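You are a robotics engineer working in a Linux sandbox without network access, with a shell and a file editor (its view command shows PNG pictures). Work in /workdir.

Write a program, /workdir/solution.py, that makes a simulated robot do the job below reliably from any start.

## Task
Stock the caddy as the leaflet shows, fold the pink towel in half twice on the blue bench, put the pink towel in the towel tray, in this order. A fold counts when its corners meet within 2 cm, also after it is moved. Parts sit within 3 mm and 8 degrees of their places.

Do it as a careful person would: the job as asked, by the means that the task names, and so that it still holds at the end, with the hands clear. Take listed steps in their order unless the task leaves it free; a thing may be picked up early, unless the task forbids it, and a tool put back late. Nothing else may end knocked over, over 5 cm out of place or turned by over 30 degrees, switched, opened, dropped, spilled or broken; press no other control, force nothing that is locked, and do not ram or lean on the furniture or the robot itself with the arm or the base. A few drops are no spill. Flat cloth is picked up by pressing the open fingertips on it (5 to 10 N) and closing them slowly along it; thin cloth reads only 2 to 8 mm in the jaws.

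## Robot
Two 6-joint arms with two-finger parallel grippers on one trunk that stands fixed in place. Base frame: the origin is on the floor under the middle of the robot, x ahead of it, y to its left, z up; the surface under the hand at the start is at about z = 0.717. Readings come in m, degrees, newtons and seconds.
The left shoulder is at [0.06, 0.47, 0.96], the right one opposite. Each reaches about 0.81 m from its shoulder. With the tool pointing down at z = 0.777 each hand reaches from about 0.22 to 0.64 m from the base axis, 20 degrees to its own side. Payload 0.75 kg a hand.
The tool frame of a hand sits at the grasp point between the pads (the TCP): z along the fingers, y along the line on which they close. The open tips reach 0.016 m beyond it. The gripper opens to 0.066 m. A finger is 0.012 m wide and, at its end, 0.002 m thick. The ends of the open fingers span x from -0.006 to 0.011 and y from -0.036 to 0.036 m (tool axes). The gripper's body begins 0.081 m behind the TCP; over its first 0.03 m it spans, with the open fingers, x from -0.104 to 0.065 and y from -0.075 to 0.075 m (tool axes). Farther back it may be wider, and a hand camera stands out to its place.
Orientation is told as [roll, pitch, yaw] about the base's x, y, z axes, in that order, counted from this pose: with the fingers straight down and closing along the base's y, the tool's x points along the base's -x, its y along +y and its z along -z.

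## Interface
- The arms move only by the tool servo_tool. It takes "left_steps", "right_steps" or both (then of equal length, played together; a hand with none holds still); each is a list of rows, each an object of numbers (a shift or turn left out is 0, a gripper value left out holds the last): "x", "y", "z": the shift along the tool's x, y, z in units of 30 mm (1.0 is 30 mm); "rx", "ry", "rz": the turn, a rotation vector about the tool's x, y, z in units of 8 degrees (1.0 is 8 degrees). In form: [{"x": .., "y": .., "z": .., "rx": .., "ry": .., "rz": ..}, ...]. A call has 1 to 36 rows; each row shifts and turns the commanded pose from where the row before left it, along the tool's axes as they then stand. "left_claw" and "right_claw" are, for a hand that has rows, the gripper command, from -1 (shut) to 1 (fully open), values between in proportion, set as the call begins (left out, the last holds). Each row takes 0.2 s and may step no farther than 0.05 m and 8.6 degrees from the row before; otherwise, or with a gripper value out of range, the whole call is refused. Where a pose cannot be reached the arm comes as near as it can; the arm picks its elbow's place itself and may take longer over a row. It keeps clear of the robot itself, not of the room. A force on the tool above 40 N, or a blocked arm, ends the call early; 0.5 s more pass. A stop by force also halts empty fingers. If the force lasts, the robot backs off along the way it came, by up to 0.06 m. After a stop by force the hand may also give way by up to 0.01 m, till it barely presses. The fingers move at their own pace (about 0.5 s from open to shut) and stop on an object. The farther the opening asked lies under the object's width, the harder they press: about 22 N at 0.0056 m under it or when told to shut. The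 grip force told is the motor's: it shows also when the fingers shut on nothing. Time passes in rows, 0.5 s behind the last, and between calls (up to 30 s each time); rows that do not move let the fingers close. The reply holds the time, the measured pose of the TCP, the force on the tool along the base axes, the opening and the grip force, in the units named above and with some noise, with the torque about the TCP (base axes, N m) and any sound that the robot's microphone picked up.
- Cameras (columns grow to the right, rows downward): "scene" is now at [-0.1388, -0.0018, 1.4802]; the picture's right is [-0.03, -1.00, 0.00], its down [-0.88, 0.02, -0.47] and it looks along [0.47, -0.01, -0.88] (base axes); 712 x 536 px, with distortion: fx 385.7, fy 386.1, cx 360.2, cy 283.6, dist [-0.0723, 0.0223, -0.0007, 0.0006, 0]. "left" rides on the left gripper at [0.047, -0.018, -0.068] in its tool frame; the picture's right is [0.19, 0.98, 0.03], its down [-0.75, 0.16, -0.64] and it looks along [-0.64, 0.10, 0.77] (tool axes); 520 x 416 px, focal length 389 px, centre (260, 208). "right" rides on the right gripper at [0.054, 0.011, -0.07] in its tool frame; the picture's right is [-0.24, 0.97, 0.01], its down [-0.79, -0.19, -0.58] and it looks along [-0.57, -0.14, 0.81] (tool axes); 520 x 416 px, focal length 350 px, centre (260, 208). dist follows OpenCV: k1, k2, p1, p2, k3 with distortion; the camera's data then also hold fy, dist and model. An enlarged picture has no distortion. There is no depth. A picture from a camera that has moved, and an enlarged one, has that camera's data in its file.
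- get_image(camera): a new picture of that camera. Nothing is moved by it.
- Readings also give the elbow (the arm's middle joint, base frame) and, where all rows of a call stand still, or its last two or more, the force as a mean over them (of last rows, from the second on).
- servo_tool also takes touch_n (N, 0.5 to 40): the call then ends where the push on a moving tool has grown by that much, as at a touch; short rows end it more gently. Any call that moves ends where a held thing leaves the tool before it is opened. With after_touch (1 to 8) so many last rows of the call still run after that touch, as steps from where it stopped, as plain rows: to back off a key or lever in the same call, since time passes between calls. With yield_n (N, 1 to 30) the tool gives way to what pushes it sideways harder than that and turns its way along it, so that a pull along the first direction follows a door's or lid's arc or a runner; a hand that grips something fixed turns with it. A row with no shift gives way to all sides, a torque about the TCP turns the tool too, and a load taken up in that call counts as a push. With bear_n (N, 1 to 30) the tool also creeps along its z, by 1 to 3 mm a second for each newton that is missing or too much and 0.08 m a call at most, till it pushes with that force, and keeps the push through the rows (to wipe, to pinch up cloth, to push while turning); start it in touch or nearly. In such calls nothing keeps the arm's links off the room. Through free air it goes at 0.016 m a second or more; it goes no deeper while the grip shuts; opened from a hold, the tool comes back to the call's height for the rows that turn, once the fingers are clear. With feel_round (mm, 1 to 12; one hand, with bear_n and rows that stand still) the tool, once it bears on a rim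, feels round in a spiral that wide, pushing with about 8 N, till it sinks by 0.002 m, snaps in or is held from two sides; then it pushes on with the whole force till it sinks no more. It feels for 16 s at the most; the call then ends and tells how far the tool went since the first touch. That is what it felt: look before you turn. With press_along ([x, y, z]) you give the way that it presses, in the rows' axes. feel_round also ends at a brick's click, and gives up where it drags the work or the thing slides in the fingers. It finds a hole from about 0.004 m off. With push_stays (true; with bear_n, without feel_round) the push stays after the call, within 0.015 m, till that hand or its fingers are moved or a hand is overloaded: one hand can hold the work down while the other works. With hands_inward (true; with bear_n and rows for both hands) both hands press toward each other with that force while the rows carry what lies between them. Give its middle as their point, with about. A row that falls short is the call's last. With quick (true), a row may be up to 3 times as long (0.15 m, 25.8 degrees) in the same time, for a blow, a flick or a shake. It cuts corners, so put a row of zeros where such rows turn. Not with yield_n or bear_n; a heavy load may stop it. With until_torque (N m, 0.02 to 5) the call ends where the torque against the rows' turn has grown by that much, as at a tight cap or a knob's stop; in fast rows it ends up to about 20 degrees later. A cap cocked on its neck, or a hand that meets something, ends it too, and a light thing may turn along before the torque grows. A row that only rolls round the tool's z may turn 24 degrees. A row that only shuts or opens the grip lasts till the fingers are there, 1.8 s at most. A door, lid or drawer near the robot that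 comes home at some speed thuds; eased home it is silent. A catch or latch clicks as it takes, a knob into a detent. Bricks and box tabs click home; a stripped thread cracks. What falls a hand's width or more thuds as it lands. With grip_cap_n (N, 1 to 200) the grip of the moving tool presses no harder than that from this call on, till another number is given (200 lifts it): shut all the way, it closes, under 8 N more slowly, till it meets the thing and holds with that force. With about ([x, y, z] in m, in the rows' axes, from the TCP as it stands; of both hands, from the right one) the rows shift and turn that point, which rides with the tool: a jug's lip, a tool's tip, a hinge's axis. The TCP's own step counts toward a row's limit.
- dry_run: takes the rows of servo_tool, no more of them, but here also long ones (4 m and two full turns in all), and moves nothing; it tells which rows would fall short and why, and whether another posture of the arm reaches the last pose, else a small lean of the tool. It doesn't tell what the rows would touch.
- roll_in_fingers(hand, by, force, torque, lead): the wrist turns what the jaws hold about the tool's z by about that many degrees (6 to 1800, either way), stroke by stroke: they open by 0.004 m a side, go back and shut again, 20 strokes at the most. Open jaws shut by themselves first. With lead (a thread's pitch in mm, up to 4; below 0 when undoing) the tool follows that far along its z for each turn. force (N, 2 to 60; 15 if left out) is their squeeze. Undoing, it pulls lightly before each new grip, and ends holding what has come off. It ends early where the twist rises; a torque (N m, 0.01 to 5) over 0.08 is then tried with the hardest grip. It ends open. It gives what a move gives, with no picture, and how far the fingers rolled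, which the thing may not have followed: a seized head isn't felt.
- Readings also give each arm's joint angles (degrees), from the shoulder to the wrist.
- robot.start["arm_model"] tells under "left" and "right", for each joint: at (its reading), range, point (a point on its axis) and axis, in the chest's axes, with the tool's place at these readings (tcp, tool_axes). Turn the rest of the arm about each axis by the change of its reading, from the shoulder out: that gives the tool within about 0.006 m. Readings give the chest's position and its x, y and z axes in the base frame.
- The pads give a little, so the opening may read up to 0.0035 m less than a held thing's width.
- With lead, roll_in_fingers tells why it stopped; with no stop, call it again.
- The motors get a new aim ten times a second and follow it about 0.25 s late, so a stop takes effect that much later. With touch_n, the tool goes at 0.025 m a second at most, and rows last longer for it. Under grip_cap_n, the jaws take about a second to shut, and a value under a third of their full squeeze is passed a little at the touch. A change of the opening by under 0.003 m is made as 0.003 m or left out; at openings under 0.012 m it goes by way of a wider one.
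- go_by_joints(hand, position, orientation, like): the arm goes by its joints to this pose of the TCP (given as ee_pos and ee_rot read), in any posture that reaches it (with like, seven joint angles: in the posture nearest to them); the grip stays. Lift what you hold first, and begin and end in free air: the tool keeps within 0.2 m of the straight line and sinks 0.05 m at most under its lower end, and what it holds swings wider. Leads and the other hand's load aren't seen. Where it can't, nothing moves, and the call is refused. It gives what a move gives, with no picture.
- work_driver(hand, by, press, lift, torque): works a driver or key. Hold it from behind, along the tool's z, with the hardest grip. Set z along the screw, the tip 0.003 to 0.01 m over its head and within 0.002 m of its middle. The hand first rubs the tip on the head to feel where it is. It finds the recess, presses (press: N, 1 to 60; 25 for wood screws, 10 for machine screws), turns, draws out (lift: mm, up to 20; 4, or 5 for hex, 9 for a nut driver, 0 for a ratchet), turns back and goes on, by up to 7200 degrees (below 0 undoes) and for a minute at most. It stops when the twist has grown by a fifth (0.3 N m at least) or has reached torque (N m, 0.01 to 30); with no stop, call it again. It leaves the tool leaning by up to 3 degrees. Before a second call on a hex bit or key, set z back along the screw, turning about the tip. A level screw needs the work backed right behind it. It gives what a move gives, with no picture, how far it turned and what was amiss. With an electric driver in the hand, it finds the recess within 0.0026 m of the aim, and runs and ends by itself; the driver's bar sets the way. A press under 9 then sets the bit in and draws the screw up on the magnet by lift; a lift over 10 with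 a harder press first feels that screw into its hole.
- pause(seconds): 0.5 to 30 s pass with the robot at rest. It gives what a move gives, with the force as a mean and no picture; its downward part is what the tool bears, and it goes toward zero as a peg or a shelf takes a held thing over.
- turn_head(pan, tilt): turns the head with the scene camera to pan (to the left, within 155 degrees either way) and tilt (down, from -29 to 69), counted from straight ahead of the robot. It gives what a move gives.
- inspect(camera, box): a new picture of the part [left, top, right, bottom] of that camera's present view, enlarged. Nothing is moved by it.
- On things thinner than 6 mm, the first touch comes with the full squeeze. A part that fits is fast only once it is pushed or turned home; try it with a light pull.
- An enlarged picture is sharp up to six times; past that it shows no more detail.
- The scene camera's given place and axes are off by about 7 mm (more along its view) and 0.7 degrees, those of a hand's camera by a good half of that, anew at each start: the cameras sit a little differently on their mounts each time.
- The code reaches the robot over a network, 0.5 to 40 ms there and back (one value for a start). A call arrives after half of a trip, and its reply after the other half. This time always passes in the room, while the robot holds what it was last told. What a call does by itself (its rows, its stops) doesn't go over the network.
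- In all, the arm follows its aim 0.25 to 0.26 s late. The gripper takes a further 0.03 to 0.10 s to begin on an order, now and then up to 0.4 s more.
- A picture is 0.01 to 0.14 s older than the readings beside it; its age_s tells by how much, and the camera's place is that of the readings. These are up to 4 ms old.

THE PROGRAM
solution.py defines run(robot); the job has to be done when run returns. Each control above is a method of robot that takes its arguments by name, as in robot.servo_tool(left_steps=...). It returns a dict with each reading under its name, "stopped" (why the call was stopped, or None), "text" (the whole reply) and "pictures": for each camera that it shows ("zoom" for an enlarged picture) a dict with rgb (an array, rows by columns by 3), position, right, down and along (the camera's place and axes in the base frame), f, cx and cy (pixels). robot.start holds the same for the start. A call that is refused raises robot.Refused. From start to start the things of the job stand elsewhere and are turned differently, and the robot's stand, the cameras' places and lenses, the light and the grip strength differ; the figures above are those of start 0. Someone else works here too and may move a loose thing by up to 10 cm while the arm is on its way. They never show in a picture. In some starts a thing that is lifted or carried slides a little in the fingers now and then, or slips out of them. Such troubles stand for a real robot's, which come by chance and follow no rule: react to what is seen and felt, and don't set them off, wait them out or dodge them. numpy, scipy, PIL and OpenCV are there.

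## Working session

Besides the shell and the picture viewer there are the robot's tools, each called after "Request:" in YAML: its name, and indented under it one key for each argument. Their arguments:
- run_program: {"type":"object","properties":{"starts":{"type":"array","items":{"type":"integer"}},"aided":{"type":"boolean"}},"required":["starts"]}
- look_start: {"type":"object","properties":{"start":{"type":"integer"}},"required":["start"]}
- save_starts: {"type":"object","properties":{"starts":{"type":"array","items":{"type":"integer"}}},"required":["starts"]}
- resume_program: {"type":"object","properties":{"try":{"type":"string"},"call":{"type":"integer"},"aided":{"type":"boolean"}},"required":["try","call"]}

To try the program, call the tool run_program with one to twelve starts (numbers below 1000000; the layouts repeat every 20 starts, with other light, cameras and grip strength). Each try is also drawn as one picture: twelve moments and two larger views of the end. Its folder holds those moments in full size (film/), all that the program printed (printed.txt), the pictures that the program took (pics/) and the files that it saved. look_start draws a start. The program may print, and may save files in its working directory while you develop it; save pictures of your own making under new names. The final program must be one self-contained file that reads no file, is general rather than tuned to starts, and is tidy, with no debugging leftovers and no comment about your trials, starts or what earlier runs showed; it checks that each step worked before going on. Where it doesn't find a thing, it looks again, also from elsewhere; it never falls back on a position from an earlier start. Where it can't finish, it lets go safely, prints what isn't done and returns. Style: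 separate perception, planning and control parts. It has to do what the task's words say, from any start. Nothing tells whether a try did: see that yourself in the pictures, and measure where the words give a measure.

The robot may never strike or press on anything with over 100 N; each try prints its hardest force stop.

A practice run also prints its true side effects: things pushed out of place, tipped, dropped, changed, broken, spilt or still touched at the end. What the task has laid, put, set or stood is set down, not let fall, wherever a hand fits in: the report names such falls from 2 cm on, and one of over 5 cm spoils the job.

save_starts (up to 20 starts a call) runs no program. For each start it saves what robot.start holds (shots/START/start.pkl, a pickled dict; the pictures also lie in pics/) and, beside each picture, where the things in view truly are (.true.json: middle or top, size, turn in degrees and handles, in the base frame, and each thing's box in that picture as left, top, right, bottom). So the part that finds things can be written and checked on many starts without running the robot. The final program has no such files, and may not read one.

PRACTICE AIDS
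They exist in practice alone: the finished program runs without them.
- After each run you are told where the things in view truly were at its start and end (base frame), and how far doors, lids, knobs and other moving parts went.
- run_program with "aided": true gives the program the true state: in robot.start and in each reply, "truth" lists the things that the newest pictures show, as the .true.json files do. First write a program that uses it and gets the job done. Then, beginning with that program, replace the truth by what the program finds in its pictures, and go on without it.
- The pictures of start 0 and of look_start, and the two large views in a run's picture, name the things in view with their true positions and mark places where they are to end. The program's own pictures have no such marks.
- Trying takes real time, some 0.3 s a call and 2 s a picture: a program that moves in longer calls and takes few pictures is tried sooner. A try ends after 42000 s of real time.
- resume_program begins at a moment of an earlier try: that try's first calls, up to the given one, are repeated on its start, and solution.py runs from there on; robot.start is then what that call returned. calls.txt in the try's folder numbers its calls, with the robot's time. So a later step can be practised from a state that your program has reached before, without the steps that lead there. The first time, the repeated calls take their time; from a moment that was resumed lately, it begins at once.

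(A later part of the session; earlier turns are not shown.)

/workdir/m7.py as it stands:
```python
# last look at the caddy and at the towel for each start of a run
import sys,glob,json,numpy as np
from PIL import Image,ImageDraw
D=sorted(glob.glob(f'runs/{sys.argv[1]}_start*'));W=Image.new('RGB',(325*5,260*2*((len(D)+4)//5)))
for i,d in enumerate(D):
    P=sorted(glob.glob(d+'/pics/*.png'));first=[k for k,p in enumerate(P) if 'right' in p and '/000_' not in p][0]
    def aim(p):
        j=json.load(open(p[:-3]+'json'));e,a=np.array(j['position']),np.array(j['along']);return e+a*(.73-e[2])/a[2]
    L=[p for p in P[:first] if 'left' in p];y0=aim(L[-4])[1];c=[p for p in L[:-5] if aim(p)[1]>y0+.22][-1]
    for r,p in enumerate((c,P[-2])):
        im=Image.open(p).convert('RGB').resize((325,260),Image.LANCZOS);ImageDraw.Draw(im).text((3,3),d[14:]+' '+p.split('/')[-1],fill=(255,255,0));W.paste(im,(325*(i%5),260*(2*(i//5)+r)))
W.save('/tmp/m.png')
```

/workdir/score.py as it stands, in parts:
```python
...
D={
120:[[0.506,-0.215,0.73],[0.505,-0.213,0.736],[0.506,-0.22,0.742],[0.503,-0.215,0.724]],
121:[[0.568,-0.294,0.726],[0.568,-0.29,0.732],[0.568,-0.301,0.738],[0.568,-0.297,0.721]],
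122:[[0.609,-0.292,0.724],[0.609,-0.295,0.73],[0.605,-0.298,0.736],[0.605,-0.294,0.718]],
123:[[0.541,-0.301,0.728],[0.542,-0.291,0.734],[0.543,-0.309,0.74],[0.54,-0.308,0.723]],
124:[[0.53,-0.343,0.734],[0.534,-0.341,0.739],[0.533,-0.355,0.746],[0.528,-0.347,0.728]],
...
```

Request:
run_program:
  starts: [170,171,172,173,174,175,176,177,178,179]

```text
start 170: the program ran to its end; ended at 616 s after 487 calls; force stops 0; side effects: none; picture: runs/098_start170/film.png
truly, at the start (base frame, m): mouthwash beaker middle [0.432, 0.282, 0.764], turned -89.0 degrees; polish tub middle [0.447, 0.37, 0.75], turned 130.0 degrees; brushing timer middle [0.362, 0.453, 0.763], turned 148.0 degrees; microbrush tube middle [0.357, 0.41, 0.76], turned -146.0 degrees; mixing pot middle [0.256, 0.431, 0.747], turned 135.0 degrees; mixing pot middle [0.288, 0.289, 0.747], turned 65.0 degrees; varnish bottle middle [0.322, 0.364, 0.758], turned 122.0 degrees; varnish bottle middle [0.281, 0.329, 0.758], turned -166.0 degrees; floss dispenser middle [0.391, 0.444, 0.751], turned -107.0 degrees; pink towel middle [0.462, 0.03, 0.724], its own corners [[0.304, 0.185, 0.724], [0.308, -0.117, 0.726], [0.611, -0.12, 0.724], [0.608, 0.183, 0.724]], 100% lying open; blue bench top [0.587, 0.027, 0.721], turned -89.0 degrees; towel tray top [0.587, -0.276, 0.725], turned -85.0 degrees; hygiene set-up board middle [0.435, 0.359, 0.725], turned -89.0 degrees; hygiene caddy middle [0.548, 0.362, 0.741], turned -89.0 degrees
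truly, at the end (base frame, m): mouthwash beaker middle [0.57, 0.436, 0.771], turned -62.0 degrees; polish tub middle [0.574, 0.375, 0.757], turned 131.0 degrees; brushing timer middle [0.576, 0.324, 0.77], turned 113.0 degrees; microbrush tube middle [0.577, 0.28, 0.768], turned 145.0 degrees; mixing pot middle [0.519, 0.278, 0.754], turned 57.0 degrees; mixing pot middle [0.518, 0.321, 0.754], turned 128.0 degrees; varnish bottle middle [0.514, 0.4, 0.766], turned 163.0 degrees; varnish bottle middle [0.515, 0.362, 0.766], turned 165.0 degrees; floss dispenser middle [0.511, 0.442, 0.759], turned -90.0 degrees; pink towel middle [0.596, -0.28, 0.739], its own corners [[0.676, -0.217, 0.734], [0.675, -0.218, 0.74], [0.678, -0.233, 0.746], [0.669, -0.217, 0.728]], 27% lying open; towel tray top [0.587, -0.276, 0.725], turned -85.0 degrees; hygiene set-up board middle [0.435, 0.359, 0.725], turned -89.0 degrees; hygiene caddy middle [0.549, 0.362, 0.741], turned -89.0 degrees

start 171: the program ran to its end; ended at 596 s after 449 calls; force stops 0; side effects: none; picture: runs/098_start171/film.png
truly, at the start (base frame, m): mouthwash beaker middle [0.489, 0.267, 0.756], turned -99.0 degrees; polish tub middle [0.53, 0.44, 0.741], turned 136.0 degrees; brushing timer middle [0.468, 0.371, 0.755], turned -67.0 degrees; microbrush tube middle [0.477, 0.468, 0.752], turned 24.0 degrees; mixing pot middle [0.383, 0.471, 0.738], turned -112.0 degrees; mixing pot middle [0.363, 0.281, 0.738], turned -83.0 degrees; varnish bottle middle [0.423, 0.375, 0.75], turned -24.0 degrees; varnish bottle middle [0.424, 0.277, 0.75], turned -99.0 degrees; floss dispenser middle [0.375, 0.384, 0.743], turned -85.0 degrees; pink towel middle [0.477, 0.019, 0.714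], its own corners [[0.348, 0.198, 0.714], [0.3, -0.1, 0.716], [0.599, -0.154, 0.714], [0.647, 0.145, 0.714]], 100% lying open; blue bench top [0.599, -0.005, 0.712], turned -99.0 degrees; towel tray top [0.449, -0.337, 0.716], turned -100.0 degrees; hygiene set-up board middle [0.506, 0.348, 0.716], turned -99.0 degrees; hygiene caddy middle [0.61, 0.332, 0.732], turned -99.0 degrees; towel tray middle [0.449, -0.337, 0.722], turned -100.0 degrees
truly, at the end (base frame, m): mouthwash beaker middle [0.645, 0.406, 0.764], turned -79.0 degrees; polish tub middle [0.639, 0.341, 0.749], turned 146.0 degrees; brushing timer middle [0.632, 0.288, 0.763], turned -98.0 degrees; microbrush tube middle [0.625, 0.242, 0.76], turned 3.0 degrees; mixing pot middle [0.565, 0.251, 0.746], turned -61.0 degrees; mixing pot middle [0.57, 0.296, 0.746], turned -14.0 degrees; varnish bottle middle [0.582, 0.378, 0.758], turned 55.0 degrees; varnish bottle middle [0.576, 0.338, 0.758], turned -23.0 degrees; floss dispenser middle [0.586, 0.422, 0.751], turned -99.0 degrees; pink towel middle [0.451, -0.33, 0.728], its own corners [[0.523, -0.263, 0.724], [0.53, -0.263, 0.729], [0.523, -0.272, 0.738], [0.522, -0.27, 0.718]], 27% lying open; blue bench top [0.599, -0.005, 0.712], turned -99.0 degrees; towel tray top [0.449, -0.337, 0.716], turned -100.0 degrees; towel tray middle [0.449, -0.337, 0.722], turned -100.0 degrees; hygiene set-up board middle [0.506, 0.348, 0.716], turned -99.0 degrees

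start 172: the program ran to its end; ended at 594 s after 456 calls; force stops 0; side effects: none; picture: runs/098_start172/film.png
truly, at the start (base frame, m): mouthwash beaker middle [0.45, 0.199, 0.756], turned -89.0 degrees; polish tub middle [0.441, 0.383, 0.74], turned 134.0 degrees; brushing timer middle [0.407, 0.274, 0.755], turned 62.0 degrees; microbrush tube middle [0.35, 0.375, 0.752], turned -81.0 degrees; mixing pot middle [0.297, 0.303, 0.737], turned 12.0 degrees; mixing pot middle [0.335, 0.212, 0.737], turned -79.0 degrees; varnish bottle middle [0.349, 0.298, 0.75], turned -125.0 degrees; varnish bottle middle [0.383, 0.198, 0.75], turned -89.0 degrees; floss dispenser middle [0.459, 0.295, 0.742], turned -85.0 degrees; pink towel middle [0.482, -0.05, 0.713], its own corners [[0.323, 0.104, 0.713], [0.329, -0.198, 0.714], [0.632, -0.199, 0.713], [0.627, 0.104, 0.713]], 100% lying open; blue bench top [0.607, -0.052, 0.71], turned -89.0 degrees; towel tray top [0.501, -0.331, 0.714], turned -90.0 degrees; hygiene set-up board middle [0.453, 0.279, 0.714], turned -89.0 degrees; hygiene caddy middle [0.559, 0.282, 0.731], turned -89.0 degrees; towel tray middle [0.501, -0.331, 0.721], turned -90.0 degrees
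truly, at the end (base frame, m): mouthwash beaker middle [0.582, 0.366, 0.765], turned -58.0 degrees; polish tub middle [0.588, 0.298, 0.749], turned 125.0 degrees; brushing timer middle [0.591, 0.24, 0.764], turned 53.0 degrees; microbrush tube middle [0.592, 0.189, 0.761], turned -121.0 degrees; mixing pot middle [0.525, 0.187, 0.746], turned -36.0 degrees; mixing pot middle [0.525, 0.236, 0.746], turned 32.0 degrees; varnish bottle middle [0.522, 0.282, 0.759], turned -175.0 degrees; varnish bottle middle [0.52, 0.325, 0.759], turned 12.0 degrees; floss dispenser middle [0.516, 0.372, 0.751], turned -89.0 degrees; pink towel middle [0.507, -0.324, 0.727], its own corners [[0.575, -0.26, 0.723], [0.578, -0.257, 0.729], [0.573, -0.269, 0.737], [0.58, -0.263, 0.717]], 25% lying open; blue bench top [0.607, -0.052, 0.71], turned -89.0 degrees; towel tray top [0.501, -0.331, 0.714], turned -90.0 degrees; towel tray middle [0.501, -0.331, 0.721], turned -90.0 degrees; hygiene set-up board middle [0.453, 0.279, 0.714], turned -89.0 degrees

start 173: the program ran to its end; ended at 601 s after 444 calls; force stops 0; side effects: none; picture: runs/098_start173/film.png
truly, at the start (base frame, m): mouthwash beaker middle [0.448, 0.167, 0.77], turned -85.0 degrees; polish tub middle [0.419, 0.34, 0.754], turned 130.0 degrees; brushing timer middle [0.338, 0.342, 0.769], turned -54.0 degrees; microbrush tube middle [0.355, 0.301, 0.766], turned -30.0 degrees; mixing pot middle [0.294, 0.335, 0.751], turned -23.0 degrees; mixing pot middle [0.306, 0.175, 0.751], turned -157.0 degrees; varnish bottle middle [0.356, 0.257, 0.764], turned -39.0 degrees; varnish bottle middle [0.425, 0.247, 0.764], turned -85.0 degrees; floss dispenser middle [0.317, 0.215, 0.756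], turned 147.0 degrees; pink towel middle [0.496, -0.073, 0.726], its own corners [[0.327, 0.07, 0.726], [0.352, -0.231, 0.728], [0.655, -0.212, 0.726], [0.63, 0.09, 0.726]], 100% lying open; blue bench top [0.62, -0.067, 0.723], turned -85.0 degrees; towel tray top [0.487, -0.42, 0.727], turned -86.0 degrees; hygiene set-up board middle [0.445, 0.253, 0.728], turned -85.0 degrees; hygiene caddy middle [0.553, 0.263, 0.745], turned -85.0 degrees
truly, at the end (base frame, m): mouthwash beaker middle [0.57, 0.348, 0.779], turned -57.0 degrees; polish tub middle [0.58, 0.281, 0.763], turned 116.0 degrees; brushing timer middle [0.587, 0.223, 0.778], turned -57.0 degrees; microbrush tube middle [0.591, 0.174, 0.774], turned -146.0 degrees; mixing pot middle [0.526, 0.167, 0.76], turned -67.0 degrees; mixing pot middle [0.521, 0.216, 0.76], turned -49.0 degrees; varnish bottle middle [0.515, 0.261, 0.772], turned -84.0 degrees; varnish bottle middle [0.511, 0.304, 0.772], turned 21.0 degrees; floss dispenser middle [0.504, 0.349, 0.765], turned -85.0 degrees; pink towel middle [0.483, -0.417, 0.74], its own corners [[0.542, -0.333, 0.736], [0.535, -0.334, 0.741], [0.538, -0.342, 0.748], [0.546, -0.34, 0.73]], 26% lying open; blue bench top [0.62, -0.067, 0.723], turned -85.0 degrees; towel tray top [0.487, -0.42, 0.727], turned -86.0 degrees; towel tray middle [0.487, -0.42, 0.734], turned -86.0 degrees; hygiene set-up board middle [0.445, 0.253, 0.728], turned -85.0 degrees

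start 174: the program ran to its end; ended at 601 s after 455 calls; force stops 0; side effects: none; picture: runs/098_start174/film.png
truly, at the start (base frame, m): mouthwash beaker middle [0.45, 0.255, 0.766], turned -83.0 degrees; polish tub middle [0.443, 0.421, 0.75], turned -3.0 degrees; brushing timer middle [0.421, 0.363, 0.765], turned 175.0 degrees; microbrush tube middle [0.369, 0.43, 0.762], turned 104.0 degrees; mixing pot middle [0.297, 0.424, 0.747], turned 100.0 degrees; mixing pot middle [0.335, 0.224, 0.747], turned 64.0 degrees; varnish bottle middle [0.344, 0.329, 0.76], turned 165.0 degrees; varnish bottle middle [0.377, 0.246, 0.76], turned -83.0 degrees; floss dispenser middle [0.288, 0.287, 0.752], turned 54.0 degrees; pink towel middle [0.505, 0.011, 0.722], its own corners [[0.332, 0.15, 0.722], [0.366, -0.151, 0.723], [0.668, -0.123, 0.722], [0.635, 0.177, 0.722]], 100% lying open; blue bench top [0.629, 0.02, 0.719], turned -83.0 degrees; hygiene set-up board middle [0.446, 0.336, 0.723], turned -83.0 degrees; hygiene caddy middle [0.561, 0.35, 0.74], turned -83.0 degrees
truly, at the end (base frame, m): mouthwash beaker middle [0.577, 0.436, 0.775], turned -58.0 degrees; polish tub middle [0.587, 0.368, 0.759], turned -98.0 degrees; brushing timer middle [0.597, 0.31, 0.774], turned 160.0 degrees; microbrush tube middle [0.603, 0.26, 0.77], turned 89.0 degrees; mixing pot middle [0.536, 0.251, 0.755], turned 21.0 degrees; mixing pot middle [0.53, 0.3, 0.755], turned 158.0 degrees; varnish bottle middle [0.518, 0.389, 0.768], turned -70.0 degrees; varnish bottle middle [0.523, 0.346, 0.768], turned -157.0 degrees; floss dispenser middle [0.509, 0.436, 0.761], turned 96.0 degrees; pink towel middle [0.565, -0.314, 0.736], its own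 corners [[0.63, -0.238, 0.731], [0.626, -0.23, 0.737], [0.634, -0.243, 0.745], [0.626, -0.242, 0.725]], 27% lying open; blue bench top [0.629, 0.02, 0.719], turned -83.0 degrees; hygiene set-up board middle [0.446, 0.336, 0.723], turned -83.0 degrees; hygiene caddy middle [0.561, 0.35, 0.74], turned -83.0 degrees; towel tray middle [0.567, -0.314, 0.728], turned -80.0 degrees

start 175: the program ran to its end; ended at 627 s after 471 calls; force stops 0; side effects: none; picture: runs/098_start175/film.png
truly, at the start (base frame, m): mouthwash beaker middle [0.478, 0.239, 0.766], turned -93.0 degrees; polish tub middle [0.447, 0.402, 0.752], turned 108.0 degrees; brushing timer middle [0.502, 0.309, 0.765], turned -172.0 degrees; microbrush tube middle [0.514, 0.362, 0.762], turned -27.0 degrees; mixing pot middle [0.367, 0.376, 0.749], turned 179.0 degrees; mixing pot middle [0.341, 0.258, 0.749], turned -159.0 degrees; varnish bottle middle [0.407, 0.331, 0.76], turned -87.0 degrees; varnish bottle middle [0.343, 0.442, 0.76], turned -34.0 degrees; floss dispenser middle [0.341, 0.346, 0.753], turned -48.0 degrees; pink towel middle [0.491, -0.01, 0.726], its own corners [[0.344, 0.156, 0.726], [0.326, -0.145, 0.727], [0.629, -0.17, 0.726], [0.647, 0.132, 0.726]], 100% lying open; blue bench top [0.615, -0.021, 0.723], turned -93.0 degrees; towel tray top [0.498, -0.347, 0.727], turned -84.0 degrees; hygiene set-up board middle [0.487, 0.321, 0.727], turned -93.0 degrees; hygiene caddy middle [0.593, 0.315, 0.743], turned -93.0 degrees; towel tray middle [0.498, -0.347, 0.734], turned -84.0 degrees
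truly, at the end (base frame, m): mouthwash beaker middle [0.62, 0.389, 0.774], turned -66.0 degrees; polish tub middle [0.62, 0.328, 0.759], turned 104.0 degrees; brushing timer middle [0.619, 0.275, 0.773], turned 165.0 degrees; microbrush tube middle [0.617, 0.23, 0.77], turned -12.0 degrees; mixing pot middle [0.559, 0.276, 0.756], turned -96.0 degrees; mixing pot middle [0.557, 0.232, 0.756], turned 133.0 degrees; varnish bottle middle [0.561, 0.357, 0.768], turned -2.0 degrees; varnish bottle middle [0.559, 0.318, 0.768], turned -118.0 degrees; floss dispenser middle [0.56, 0.399, 0.761], turned -94.0 degrees; pink towel middle [0.5, -0.35, 0.74], its own corners [[0.564, -0.277, 0.736], [0.558, -0.276, 0.742], [0.562, -0.282, 0.747], [0.567, -0.279, 0.73]], 27% lying open; blue bench top [0.615, -0.021, 0.723], turned -93.0 degrees; towel tray middle [0.498, -0.347, 0.734], turned -84.0 degrees; hygiene set-up board middle [0.487, 0.321, 0.727], turned -93.0 degrees

start 176: the program ran to its end; ended at 605 s after 451 calls; force stops 0; side effects: none; picture: runs/098_start176/film.png
truly, at the start (base frame, m): mouthwash beaker middle [0.447, 0.243, 0.767], turned -92.0 degrees; polish tub middle [0.456, 0.429, 0.751], turned -87.0 degrees; brushing timer middle [0.401, 0.336, 0.765], turned 27.0 degrees; microbrush tube middle [0.4, 0.417, 0.762], turned -144.0 degrees; mixing pot middle [0.308, 0.429, 0.748], turned 29.0 degrees; mixing pot middle [0.318, 0.263, 0.748], turned -139.0 degrees; varnish bottle middle [0.354, 0.423, 0.76], turned -133.0 degrees; varnish bottle middle [0.356, 0.37, 0.76], turned 160.0 degrees; floss dispenser middle [0.303, 0.337, 0.753], turned 98.0 degrees; pink towel middle [0.463, -0.003, 0.725],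 its own corners [[0.314, 0.162, 0.725], [0.299, -0.14, 0.726], [0.602, -0.161, 0.725], [0.617, 0.141, 0.725]], 100% lying open; blue bench top [0.587, -0.013, 0.722], turned -92.0 degrees; towel tray top [0.434, -0.321, 0.726], turned -132.0 degrees; hygiene set-up board middle [0.456, 0.328, 0.726], turned -92.0 degrees; hygiene caddy middle [0.575, 0.323, 0.742], turned -92.0 degrees
truly, at the end (base frame, m): mouthwash beaker middle [0.603, 0.402, 0.775], turned -64.0 degrees; polish tub middle [0.603, 0.336, 0.759], turned -98.0 degrees; brushing timer middle [0.603, 0.28, 0.774], turned 15.0 degrees; microbrush tube middle [0.602, 0.232, 0.771], turned -156.0 degrees; mixing pot middle [0.537, 0.233, 0.756], turned -53.0 degrees; mixing pot middle [0.54, 0.281, 0.756], turned -41.0 degrees; varnish bottle middle [0.539, 0.325, 0.769], turned 144.0 degrees; varnish bottle middle [0.54, 0.366, 0.769], turned -172.0 degrees; floss dispenser middle [0.54, 0.411, 0.761], turned 87.0 degrees; pink towel middle [0.431, -0.307, 0.739], its own corners [[0.433, -0.204, 0.735], [0.43, -0.217, 0.74], [0.431, -0.22, 0.746], [0.433, -0.205, 0.729]], 26% lying open; blue bench top [0.587, -0.013, 0.722], turned -92.0 degrees; towel tray top [0.434, -0.321, 0.726], turned -132.0 degrees; towel tray middle [0.434, -0.321, 0.732], turned -132.0 degrees; hygiene set-up board middle [0.456, 0.328, 0.726], turned -92.0 degrees; hygiene caddy middle [0.575, 0.323, 0.742], turned -92.0 degrees

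start 177: the program ran to its end; ended at 569 s after 437 calls; force stops 0; side effects: none; picture: runs/098_start177/film.png
truly, at the start (base frame, m): mouthwash beaker middle [0.453, 0.275, 0.764], turned -91.0 degrees; polish tub middle [0.444, 0.45, 0.749], turned -71.0 degrees; brushing timer middle [0.454, 0.393, 0.763], turned -136.0 degrees; microbrush tube middle [0.331, 0.305, 0.76], turned 155.0 degrees; mixing pot middle [0.299, 0.429, 0.746], turned 151.0 degrees; mixing pot middle [0.314, 0.346, 0.746], turned -38.0 degrees; varnish bottle middle [0.382, 0.392, 0.758], turned 13.0 degrees; varnish bottle middle [0.435, 0.355, 0.758], turned 16.0 degrees; floss dispenser middle [0.318, 0.395, 0.751], turned 21.0 degrees; pink towel middle [0.474, 0.028, 0.723], its own corners [[0.322, 0.189, 0.723], [0.315, -0.113, 0.725], [0.618, -0.126, 0.723], [0.625, 0.176, 0.723]], 100% lying open; blue bench top [0.599, 0.021, 0.72], turned -91.0 degrees; towel tray top [0.511, -0.298, 0.724], turned -105.0 degrees; hygiene set-up board middle [0.459, 0.359, 0.724], turned -91.0 degrees; hygiene caddy middle [0.564, 0.357, 0.74], turned -91.0 degrees
truly, at the end (base frame, m): mouthwash beaker middle [0.59, 0.434, 0.772], turned -61.0 degrees; polish tub middle [0.592, 0.37, 0.757], turned -32.0 degrees; brushing timer middle [0.593, 0.317, 0.771], turned -176.0 degrees; microbrush tube middle [0.592, 0.27, 0.768], turned -125.0 degrees; mixing pot middle [0.53, 0.27, 0.754], turned -140.0 degrees; mixing pot middle [0.53, 0.316, 0.754], turned 0.0 degrees; varnish bottle middle [0.53, 0.358, 0.766], turned -65.0 degrees; varnish bottle middle [0.53, 0.398, 0.766], turned 106.0 degrees; floss dispenser middle [0.527, 0.442, 0.759], turned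 89.0 degrees; pink towel middle [0.513, -0.299, 0.736], its own corners [[0.604, -0.252, 0.733], [0.598, -0.244, 0.738], [0.597, -0.262, 0.745], [0.6, -0.258, 0.727]], 27% lying open; blue bench top [0.599, 0.021, 0.72], turned -91.0 degrees; towel tray top [0.511, -0.298, 0.724], turned -105.0 degrees; hygiene set-up board middle [0.459, 0.359, 0.724], turned -91.0 degrees; hygiene caddy middle [0.564, 0.357, 0.74], turned -91.0 degrees; towel tray middle [0.511, -0.298, 0.73], turned -105.0 degrees

start 178: the program ran to its end; ended at 588 s after 447 calls; force stops 0; side effects: none; picture: runs/098_start178/film.png
truly, at the start (base frame, m): mouthwash beaker middle [0.498, 0.259, 0.757], turned -96.0 degrees; polish tub middle [0.508, 0.4, 0.743], turned 95.0 degrees; brushing timer middle [0.521, 0.332, 0.756], turned 154.0 degrees; microbrush tube middle [0.403, 0.347, 0.754], turned 105.0 degrees; mixing pot middle [0.38, 0.434, 0.74], turned 142.0 degrees; mixing pot middle [0.34, 0.307, 0.74], turned 101.0 degrees; varnish bottle middle [0.456, 0.41, 0.752], turned 54.0 degrees; varnish bottle middle [0.423, 0.268, 0.752], turned -96.0 degrees; floss dispenser middle [0.345, 0.367, 0.745], turned 125.0 degrees; pink towel middle [0.496, 0.004, 0.718], its own corners [[0.359, 0.179, 0.718], [0.323, -0.122, 0.719], [0.624, -0.163, 0.718], [0.66, 0.137, 0.718]], 100% lying open; blue bench top [0.619, -0.014, 0.715], turned -96.0 degrees; towel tray top [0.465, -0.328, 0.72], turned -84.0 degrees; hygiene set-up board middle [0.511, 0.335, 0.719], turned -96.0 degrees; hygiene caddy middle [0.628, 0.322, 0.735], turned -96.0 degrees; towel tray middle [0.465, -0.328, 0.726], turned -84.0 degrees
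truly, at the end (base frame, m): mouthwash beaker middle [0.659, 0.393, 0.765], turned -73.0 degrees; polish tub middle [0.655, 0.332, 0.751], turned 99.0 degrees; brushing timer middle [0.652, 0.281, 0.764], turned 137.0 degrees; microbrush tube middle [0.647, 0.237, 0.761], turned 89.0 degrees; mixing pot middle [0.588, 0.242, 0.748], turned 154.0 degrees; varnish bottle middle [0.6, 0.364, 0.759], turned 127.0 degrees; varnish bottle middle [0.595, 0.326, 0.759], turned -13.0 degrees; floss dispenser middle [0.601, 0.406, 0.753], turned 83.0 degrees; pink towel middle [0.478, -0.32, 0.732], its own corners [[0.552, -0.257, 0.728], [0.554, -0.265, 0.734], [0.556, -0.266, 0.739], [0.548, -0.259, 0.722]], 26% lying open; blue bench top [0.619, -0.014, 0.715], turned -96.0 degrees; towel tray top [0.465, -0.328, 0.72], turned -84.0 degrees; towel tray middle [0.465, -0.328, 0.726], turned -84.0 degrees; hygiene set-up board middle [0.511, 0.335, 0.719], turned -96.0 degrees

start 179: the program ran to its end; ended at 611 s after 465 calls; force stops 0; side effects: none; picture: runs/098_start179/film.png
truly, at the start (base frame, m): mouthwash beaker middle [0.44, 0.272, 0.769], turned -86.0 degrees; polish tub middle [0.357, 0.426, 0.755], turned -86.0 degrees; brushing timer middle [0.423, 0.332, 0.768], turned -26.0 degrees; microbrush tube middle [0.427, 0.421, 0.766], turned -171.0 degrees; mixing pot middle [0.295, 0.433, 0.753], turned -43.0 degrees; mixing pot middle [0.28, 0.392, 0.753], turned 55.0 degrees; varnish bottle middle [0.369, 0.384, 0.764], turned -30.0 degrees; varnish bottle middle [0.368, 0.267, 0.764], turned -86.0 degrees; floss dispenser middle [0.295, 0.326, 0.757], turned 138.0 degrees; pink towel middle [0.483, 0.021, 0.732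], its own corners [[0.317, 0.167, 0.731], [0.347, -0.134, 0.737], [0.638, -0.121, 0.731], [0.62, 0.181, 0.731]], 100% lying open; blue bench top [0.607, 0.025, 0.728], turned -86.0 degrees; towel tray top [0.454, -0.232, 0.732], turned -107.0 degrees; hygiene set-up board middle [0.439, 0.349, 0.732], turned -86.0 degrees; hygiene caddy middle [0.553, 0.357, 0.747], turned -86.0 degrees; towel tray middle [0.454, -0.232, 0.738], turned -107.0 degrees
truly, at the end (base frame, m): mouthwash beaker middle [0.571, 0.431, 0.777], turned -62.0 degrees; polish tub middle [0.577, 0.372, 0.763], turned -42.0 degrees; brushing timer middle [0.583, 0.322, 0.776], turned -53.0 degrees; mixing pot middle [0.528, 0.273, 0.76], turned -120.0 degrees; mixing pot middle [0.525, 0.316, 0.76], turned 69.0 degrees; varnish bottle middle [0.518, 0.393, 0.771], turned 62.0 degrees; varnish bottle middle [0.52, 0.355, 0.771], turned -143.0 degrees; floss dispenser middle [0.512, 0.433, 0.765], turned 93.0 degrees; pink towel middle [0.465, -0.252, 0.745], its own corners [[0.545, -0.191, 0.74], [0.547, -0.196, 0.747], [0.547, -0.203, 0.752], [0.543, -0.199, 0.735]], 26% lying open; blue bench top [0.607, 0.025, 0.728], turned -86.0 degrees; towel tray top [0.457, -0.264, 0.732], turned -89.0 degrees; hygiene set-up board middle [0.439, 0.349, 0.732], turned -86.0 degrees; hygiene caddy middle [0.553, 0.357, 0.747], turned -86.0 degrees; towel tray middle [0.457, -0.264, 0.738], turned -89.0 degrees
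```

```bash
cd /workdir && cmp solution.py tmp/final_098.py && echo same; tail -5 score_more.py | cut -c1-200; cat score.py | head -40; python3 m7.py 098
```

```text
same
156:[[0.401,-0.209,0.734],[0.367,-0.21,0.747],[0.383,-0.207,0.751],[0.397,-0.214,0.729]],
157:[[0.608,-0.26,0.733],[0.605,-0.255,0.738],[0.606,-0.262,0.743],[0.61,-0.266,0.727]],
158:[[0.546,-0.246,0.728],[0.537,-0.24,0.734],[0.539,-0.249,0.74],[0.545,-0.248,0.722]],
159:[[0.523,-0.171,0.74],[0.528,-0.17,0.746],[0.533,-0.184,0.755],[0.525,-0.18,0.735]],
})
import numpy as np,itertools,sys
D={
120:[[0.506,-0.215,0.73],[0.505,-0.213,0.736],[0.506,-0.22,0.742],[0.503,-0.215,0.724]],
121:[[0.568,-0.294,0.726],[0.568,-0.29,0.732],[0.568,-0.301,0.738],[0.568,-0.297,0.721]],
122:[[0.609,-0.292,0.724],[0.609,-0.295,0.73],[0.605,-0.298,0.736],[0.605,-0.294,0.718]],
123:[[0.541,-0.301,0.728],[0.542,-0.291,0.734],[0.543,-0.309,0.74],[0.54,-0.308,0.723]],
124:[[0.53,-0.343,0.734],[0.534,-0.341,0.739],[0.533,-0.355,0.746],[0.528,-0.347,0.728]],
125:[[0.584,-0.223,0.727],[0.584,-0.224,0.733],[0.592,-0.231,0.739],[0.582,-0.228,0.721]],
126:[[0.581,-0.335,0.731],[0.575,-0.332,0.736],[0.575,-0.34,0.742],[0.577,-0.338,0.725]],
127:[[0.594,-0.199,0.737],[0.601,-0.2,0.742],[0.607,-0.208,0.751],[0.589,-0.202,0.731]],
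128:[[0.612,-0.13,0.723],[0.613,-0.129,0.729],[0.617,-0.14,0.735],[0.612,-0.13,0.717]],
129:[[0.556,-0.161,0.727],[0.557,-0.148,0.731],[0.558,-0.159,0.739],[0.548,-0.172,0.722]],
}
exec(open('score_more.py').read())
for k,c in D.items():
    if k<int(sys.argv[1]): continue
    c=np.array(c)*1e3;P=list(itertools.combinations(range(4),2))
    print(k,'from above %.1f'%max(np.linalg.norm((c[i]-c[j])[:2]) for i,j in P),' in space %.1f'%max(np.linalg.norm(c[i]-c[j]) for i,j in P),' '.join('%d%d:%2.0f'%(i,j,np.linalg.norm(c[i]-c[j])) for i,j in P))
```

```bash
cd /workdir && cat >> score_more.py <<'E'
D.update({170:[[0.676,-0.217,0.734],[0.675,-0.218,0.74],[0.678,-0.233,0.746],[0.669,-0.217,0.728]], 171:[[0.523,-0.263,0.724],[0.53,-0.263,0.729],[0.523,-0.272,0.738],[0.522,-0.27,0.718]], 172:[[0.575,-0.26,0.723],[0.578,-0.257,0.729],[0.573,-0.269,0.737],[0.58,-0.263,0.717]], 173:[[0.542,-0.333,0.736],[0.535,-0.334,0.741],[0.538,-0.342,0.748],[0.546,-0.34,0.73]], 174:[[0.63,-0.238,0.731],[0.626,-0.23,0.737],[0.634,-0.243,0.745],[0.626,-0.242,0.725]], 175:[[0.564,-0.277,0.736],[0.558,-0.276,0.742],[0.562,-0.282,0.747],[0.567,-0.279,0.73]], 176:[[0.433,-0.204,0.735],[0.43,-0.217,0.74],[0.431,-0.22,0.746],[0.433,-0.205,0.729]], 177:[[0.604,-0.252,0.733],[0.598,-0.244,0.738],[0.597,-0.262,0.745],[0.6,-0.258,0.727]], 178:[[0.552,-0.257,0.728],[0.554,-0.265,0.734],[0.556,-0.266,0.739],[0.548,-0.259,0.722]], 179:[[0.545,-0.191,0.74],[0.547,-0.196,0.747],[0.547,-0.203,0.752],[0.543,-0.199,0.735]]})
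E
python3 score.py 170; wc solution.py
```

```text
170 from above 18.4  in space 25.7 01: 6 02:20 03: 9 12:16 13:13 23:26
171 from above 11.4  in space 20.1 01: 9 02:17 03: 9 12:15 13:15 23:20
172 from above 13.0  in space 22.0 01: 7 02:17 03: 8 12:15 13:14 23:22
173 from above 12.5  in space 19.8 01: 9 02:16 03:10 12:11 13:17 23:20
174 from above 15.3  in space 21.6 01:11 02:15 03: 8 12:17 13:17 23:22
175 from above 9.5  in space 18.0 01: 9 02:12 03: 7 12: 9 13:15 23:18
176 from above 16.1  in space 22.8 01:14 02:20 03: 6 12: 7 13:17 23:23
177 from above 18.0  in space 19.3 01:11 02:17 03: 9 12:19 13:18 23:19
178 from above 10.6  in space 20.0 01:10 02:15 03: 7 12: 5 13:15 23:20
179 from above 12.2  in space 17.9 01: 9 02:17 03:10 12: 9 13:13 23:18
  2578  14275 120750 solution.py
```

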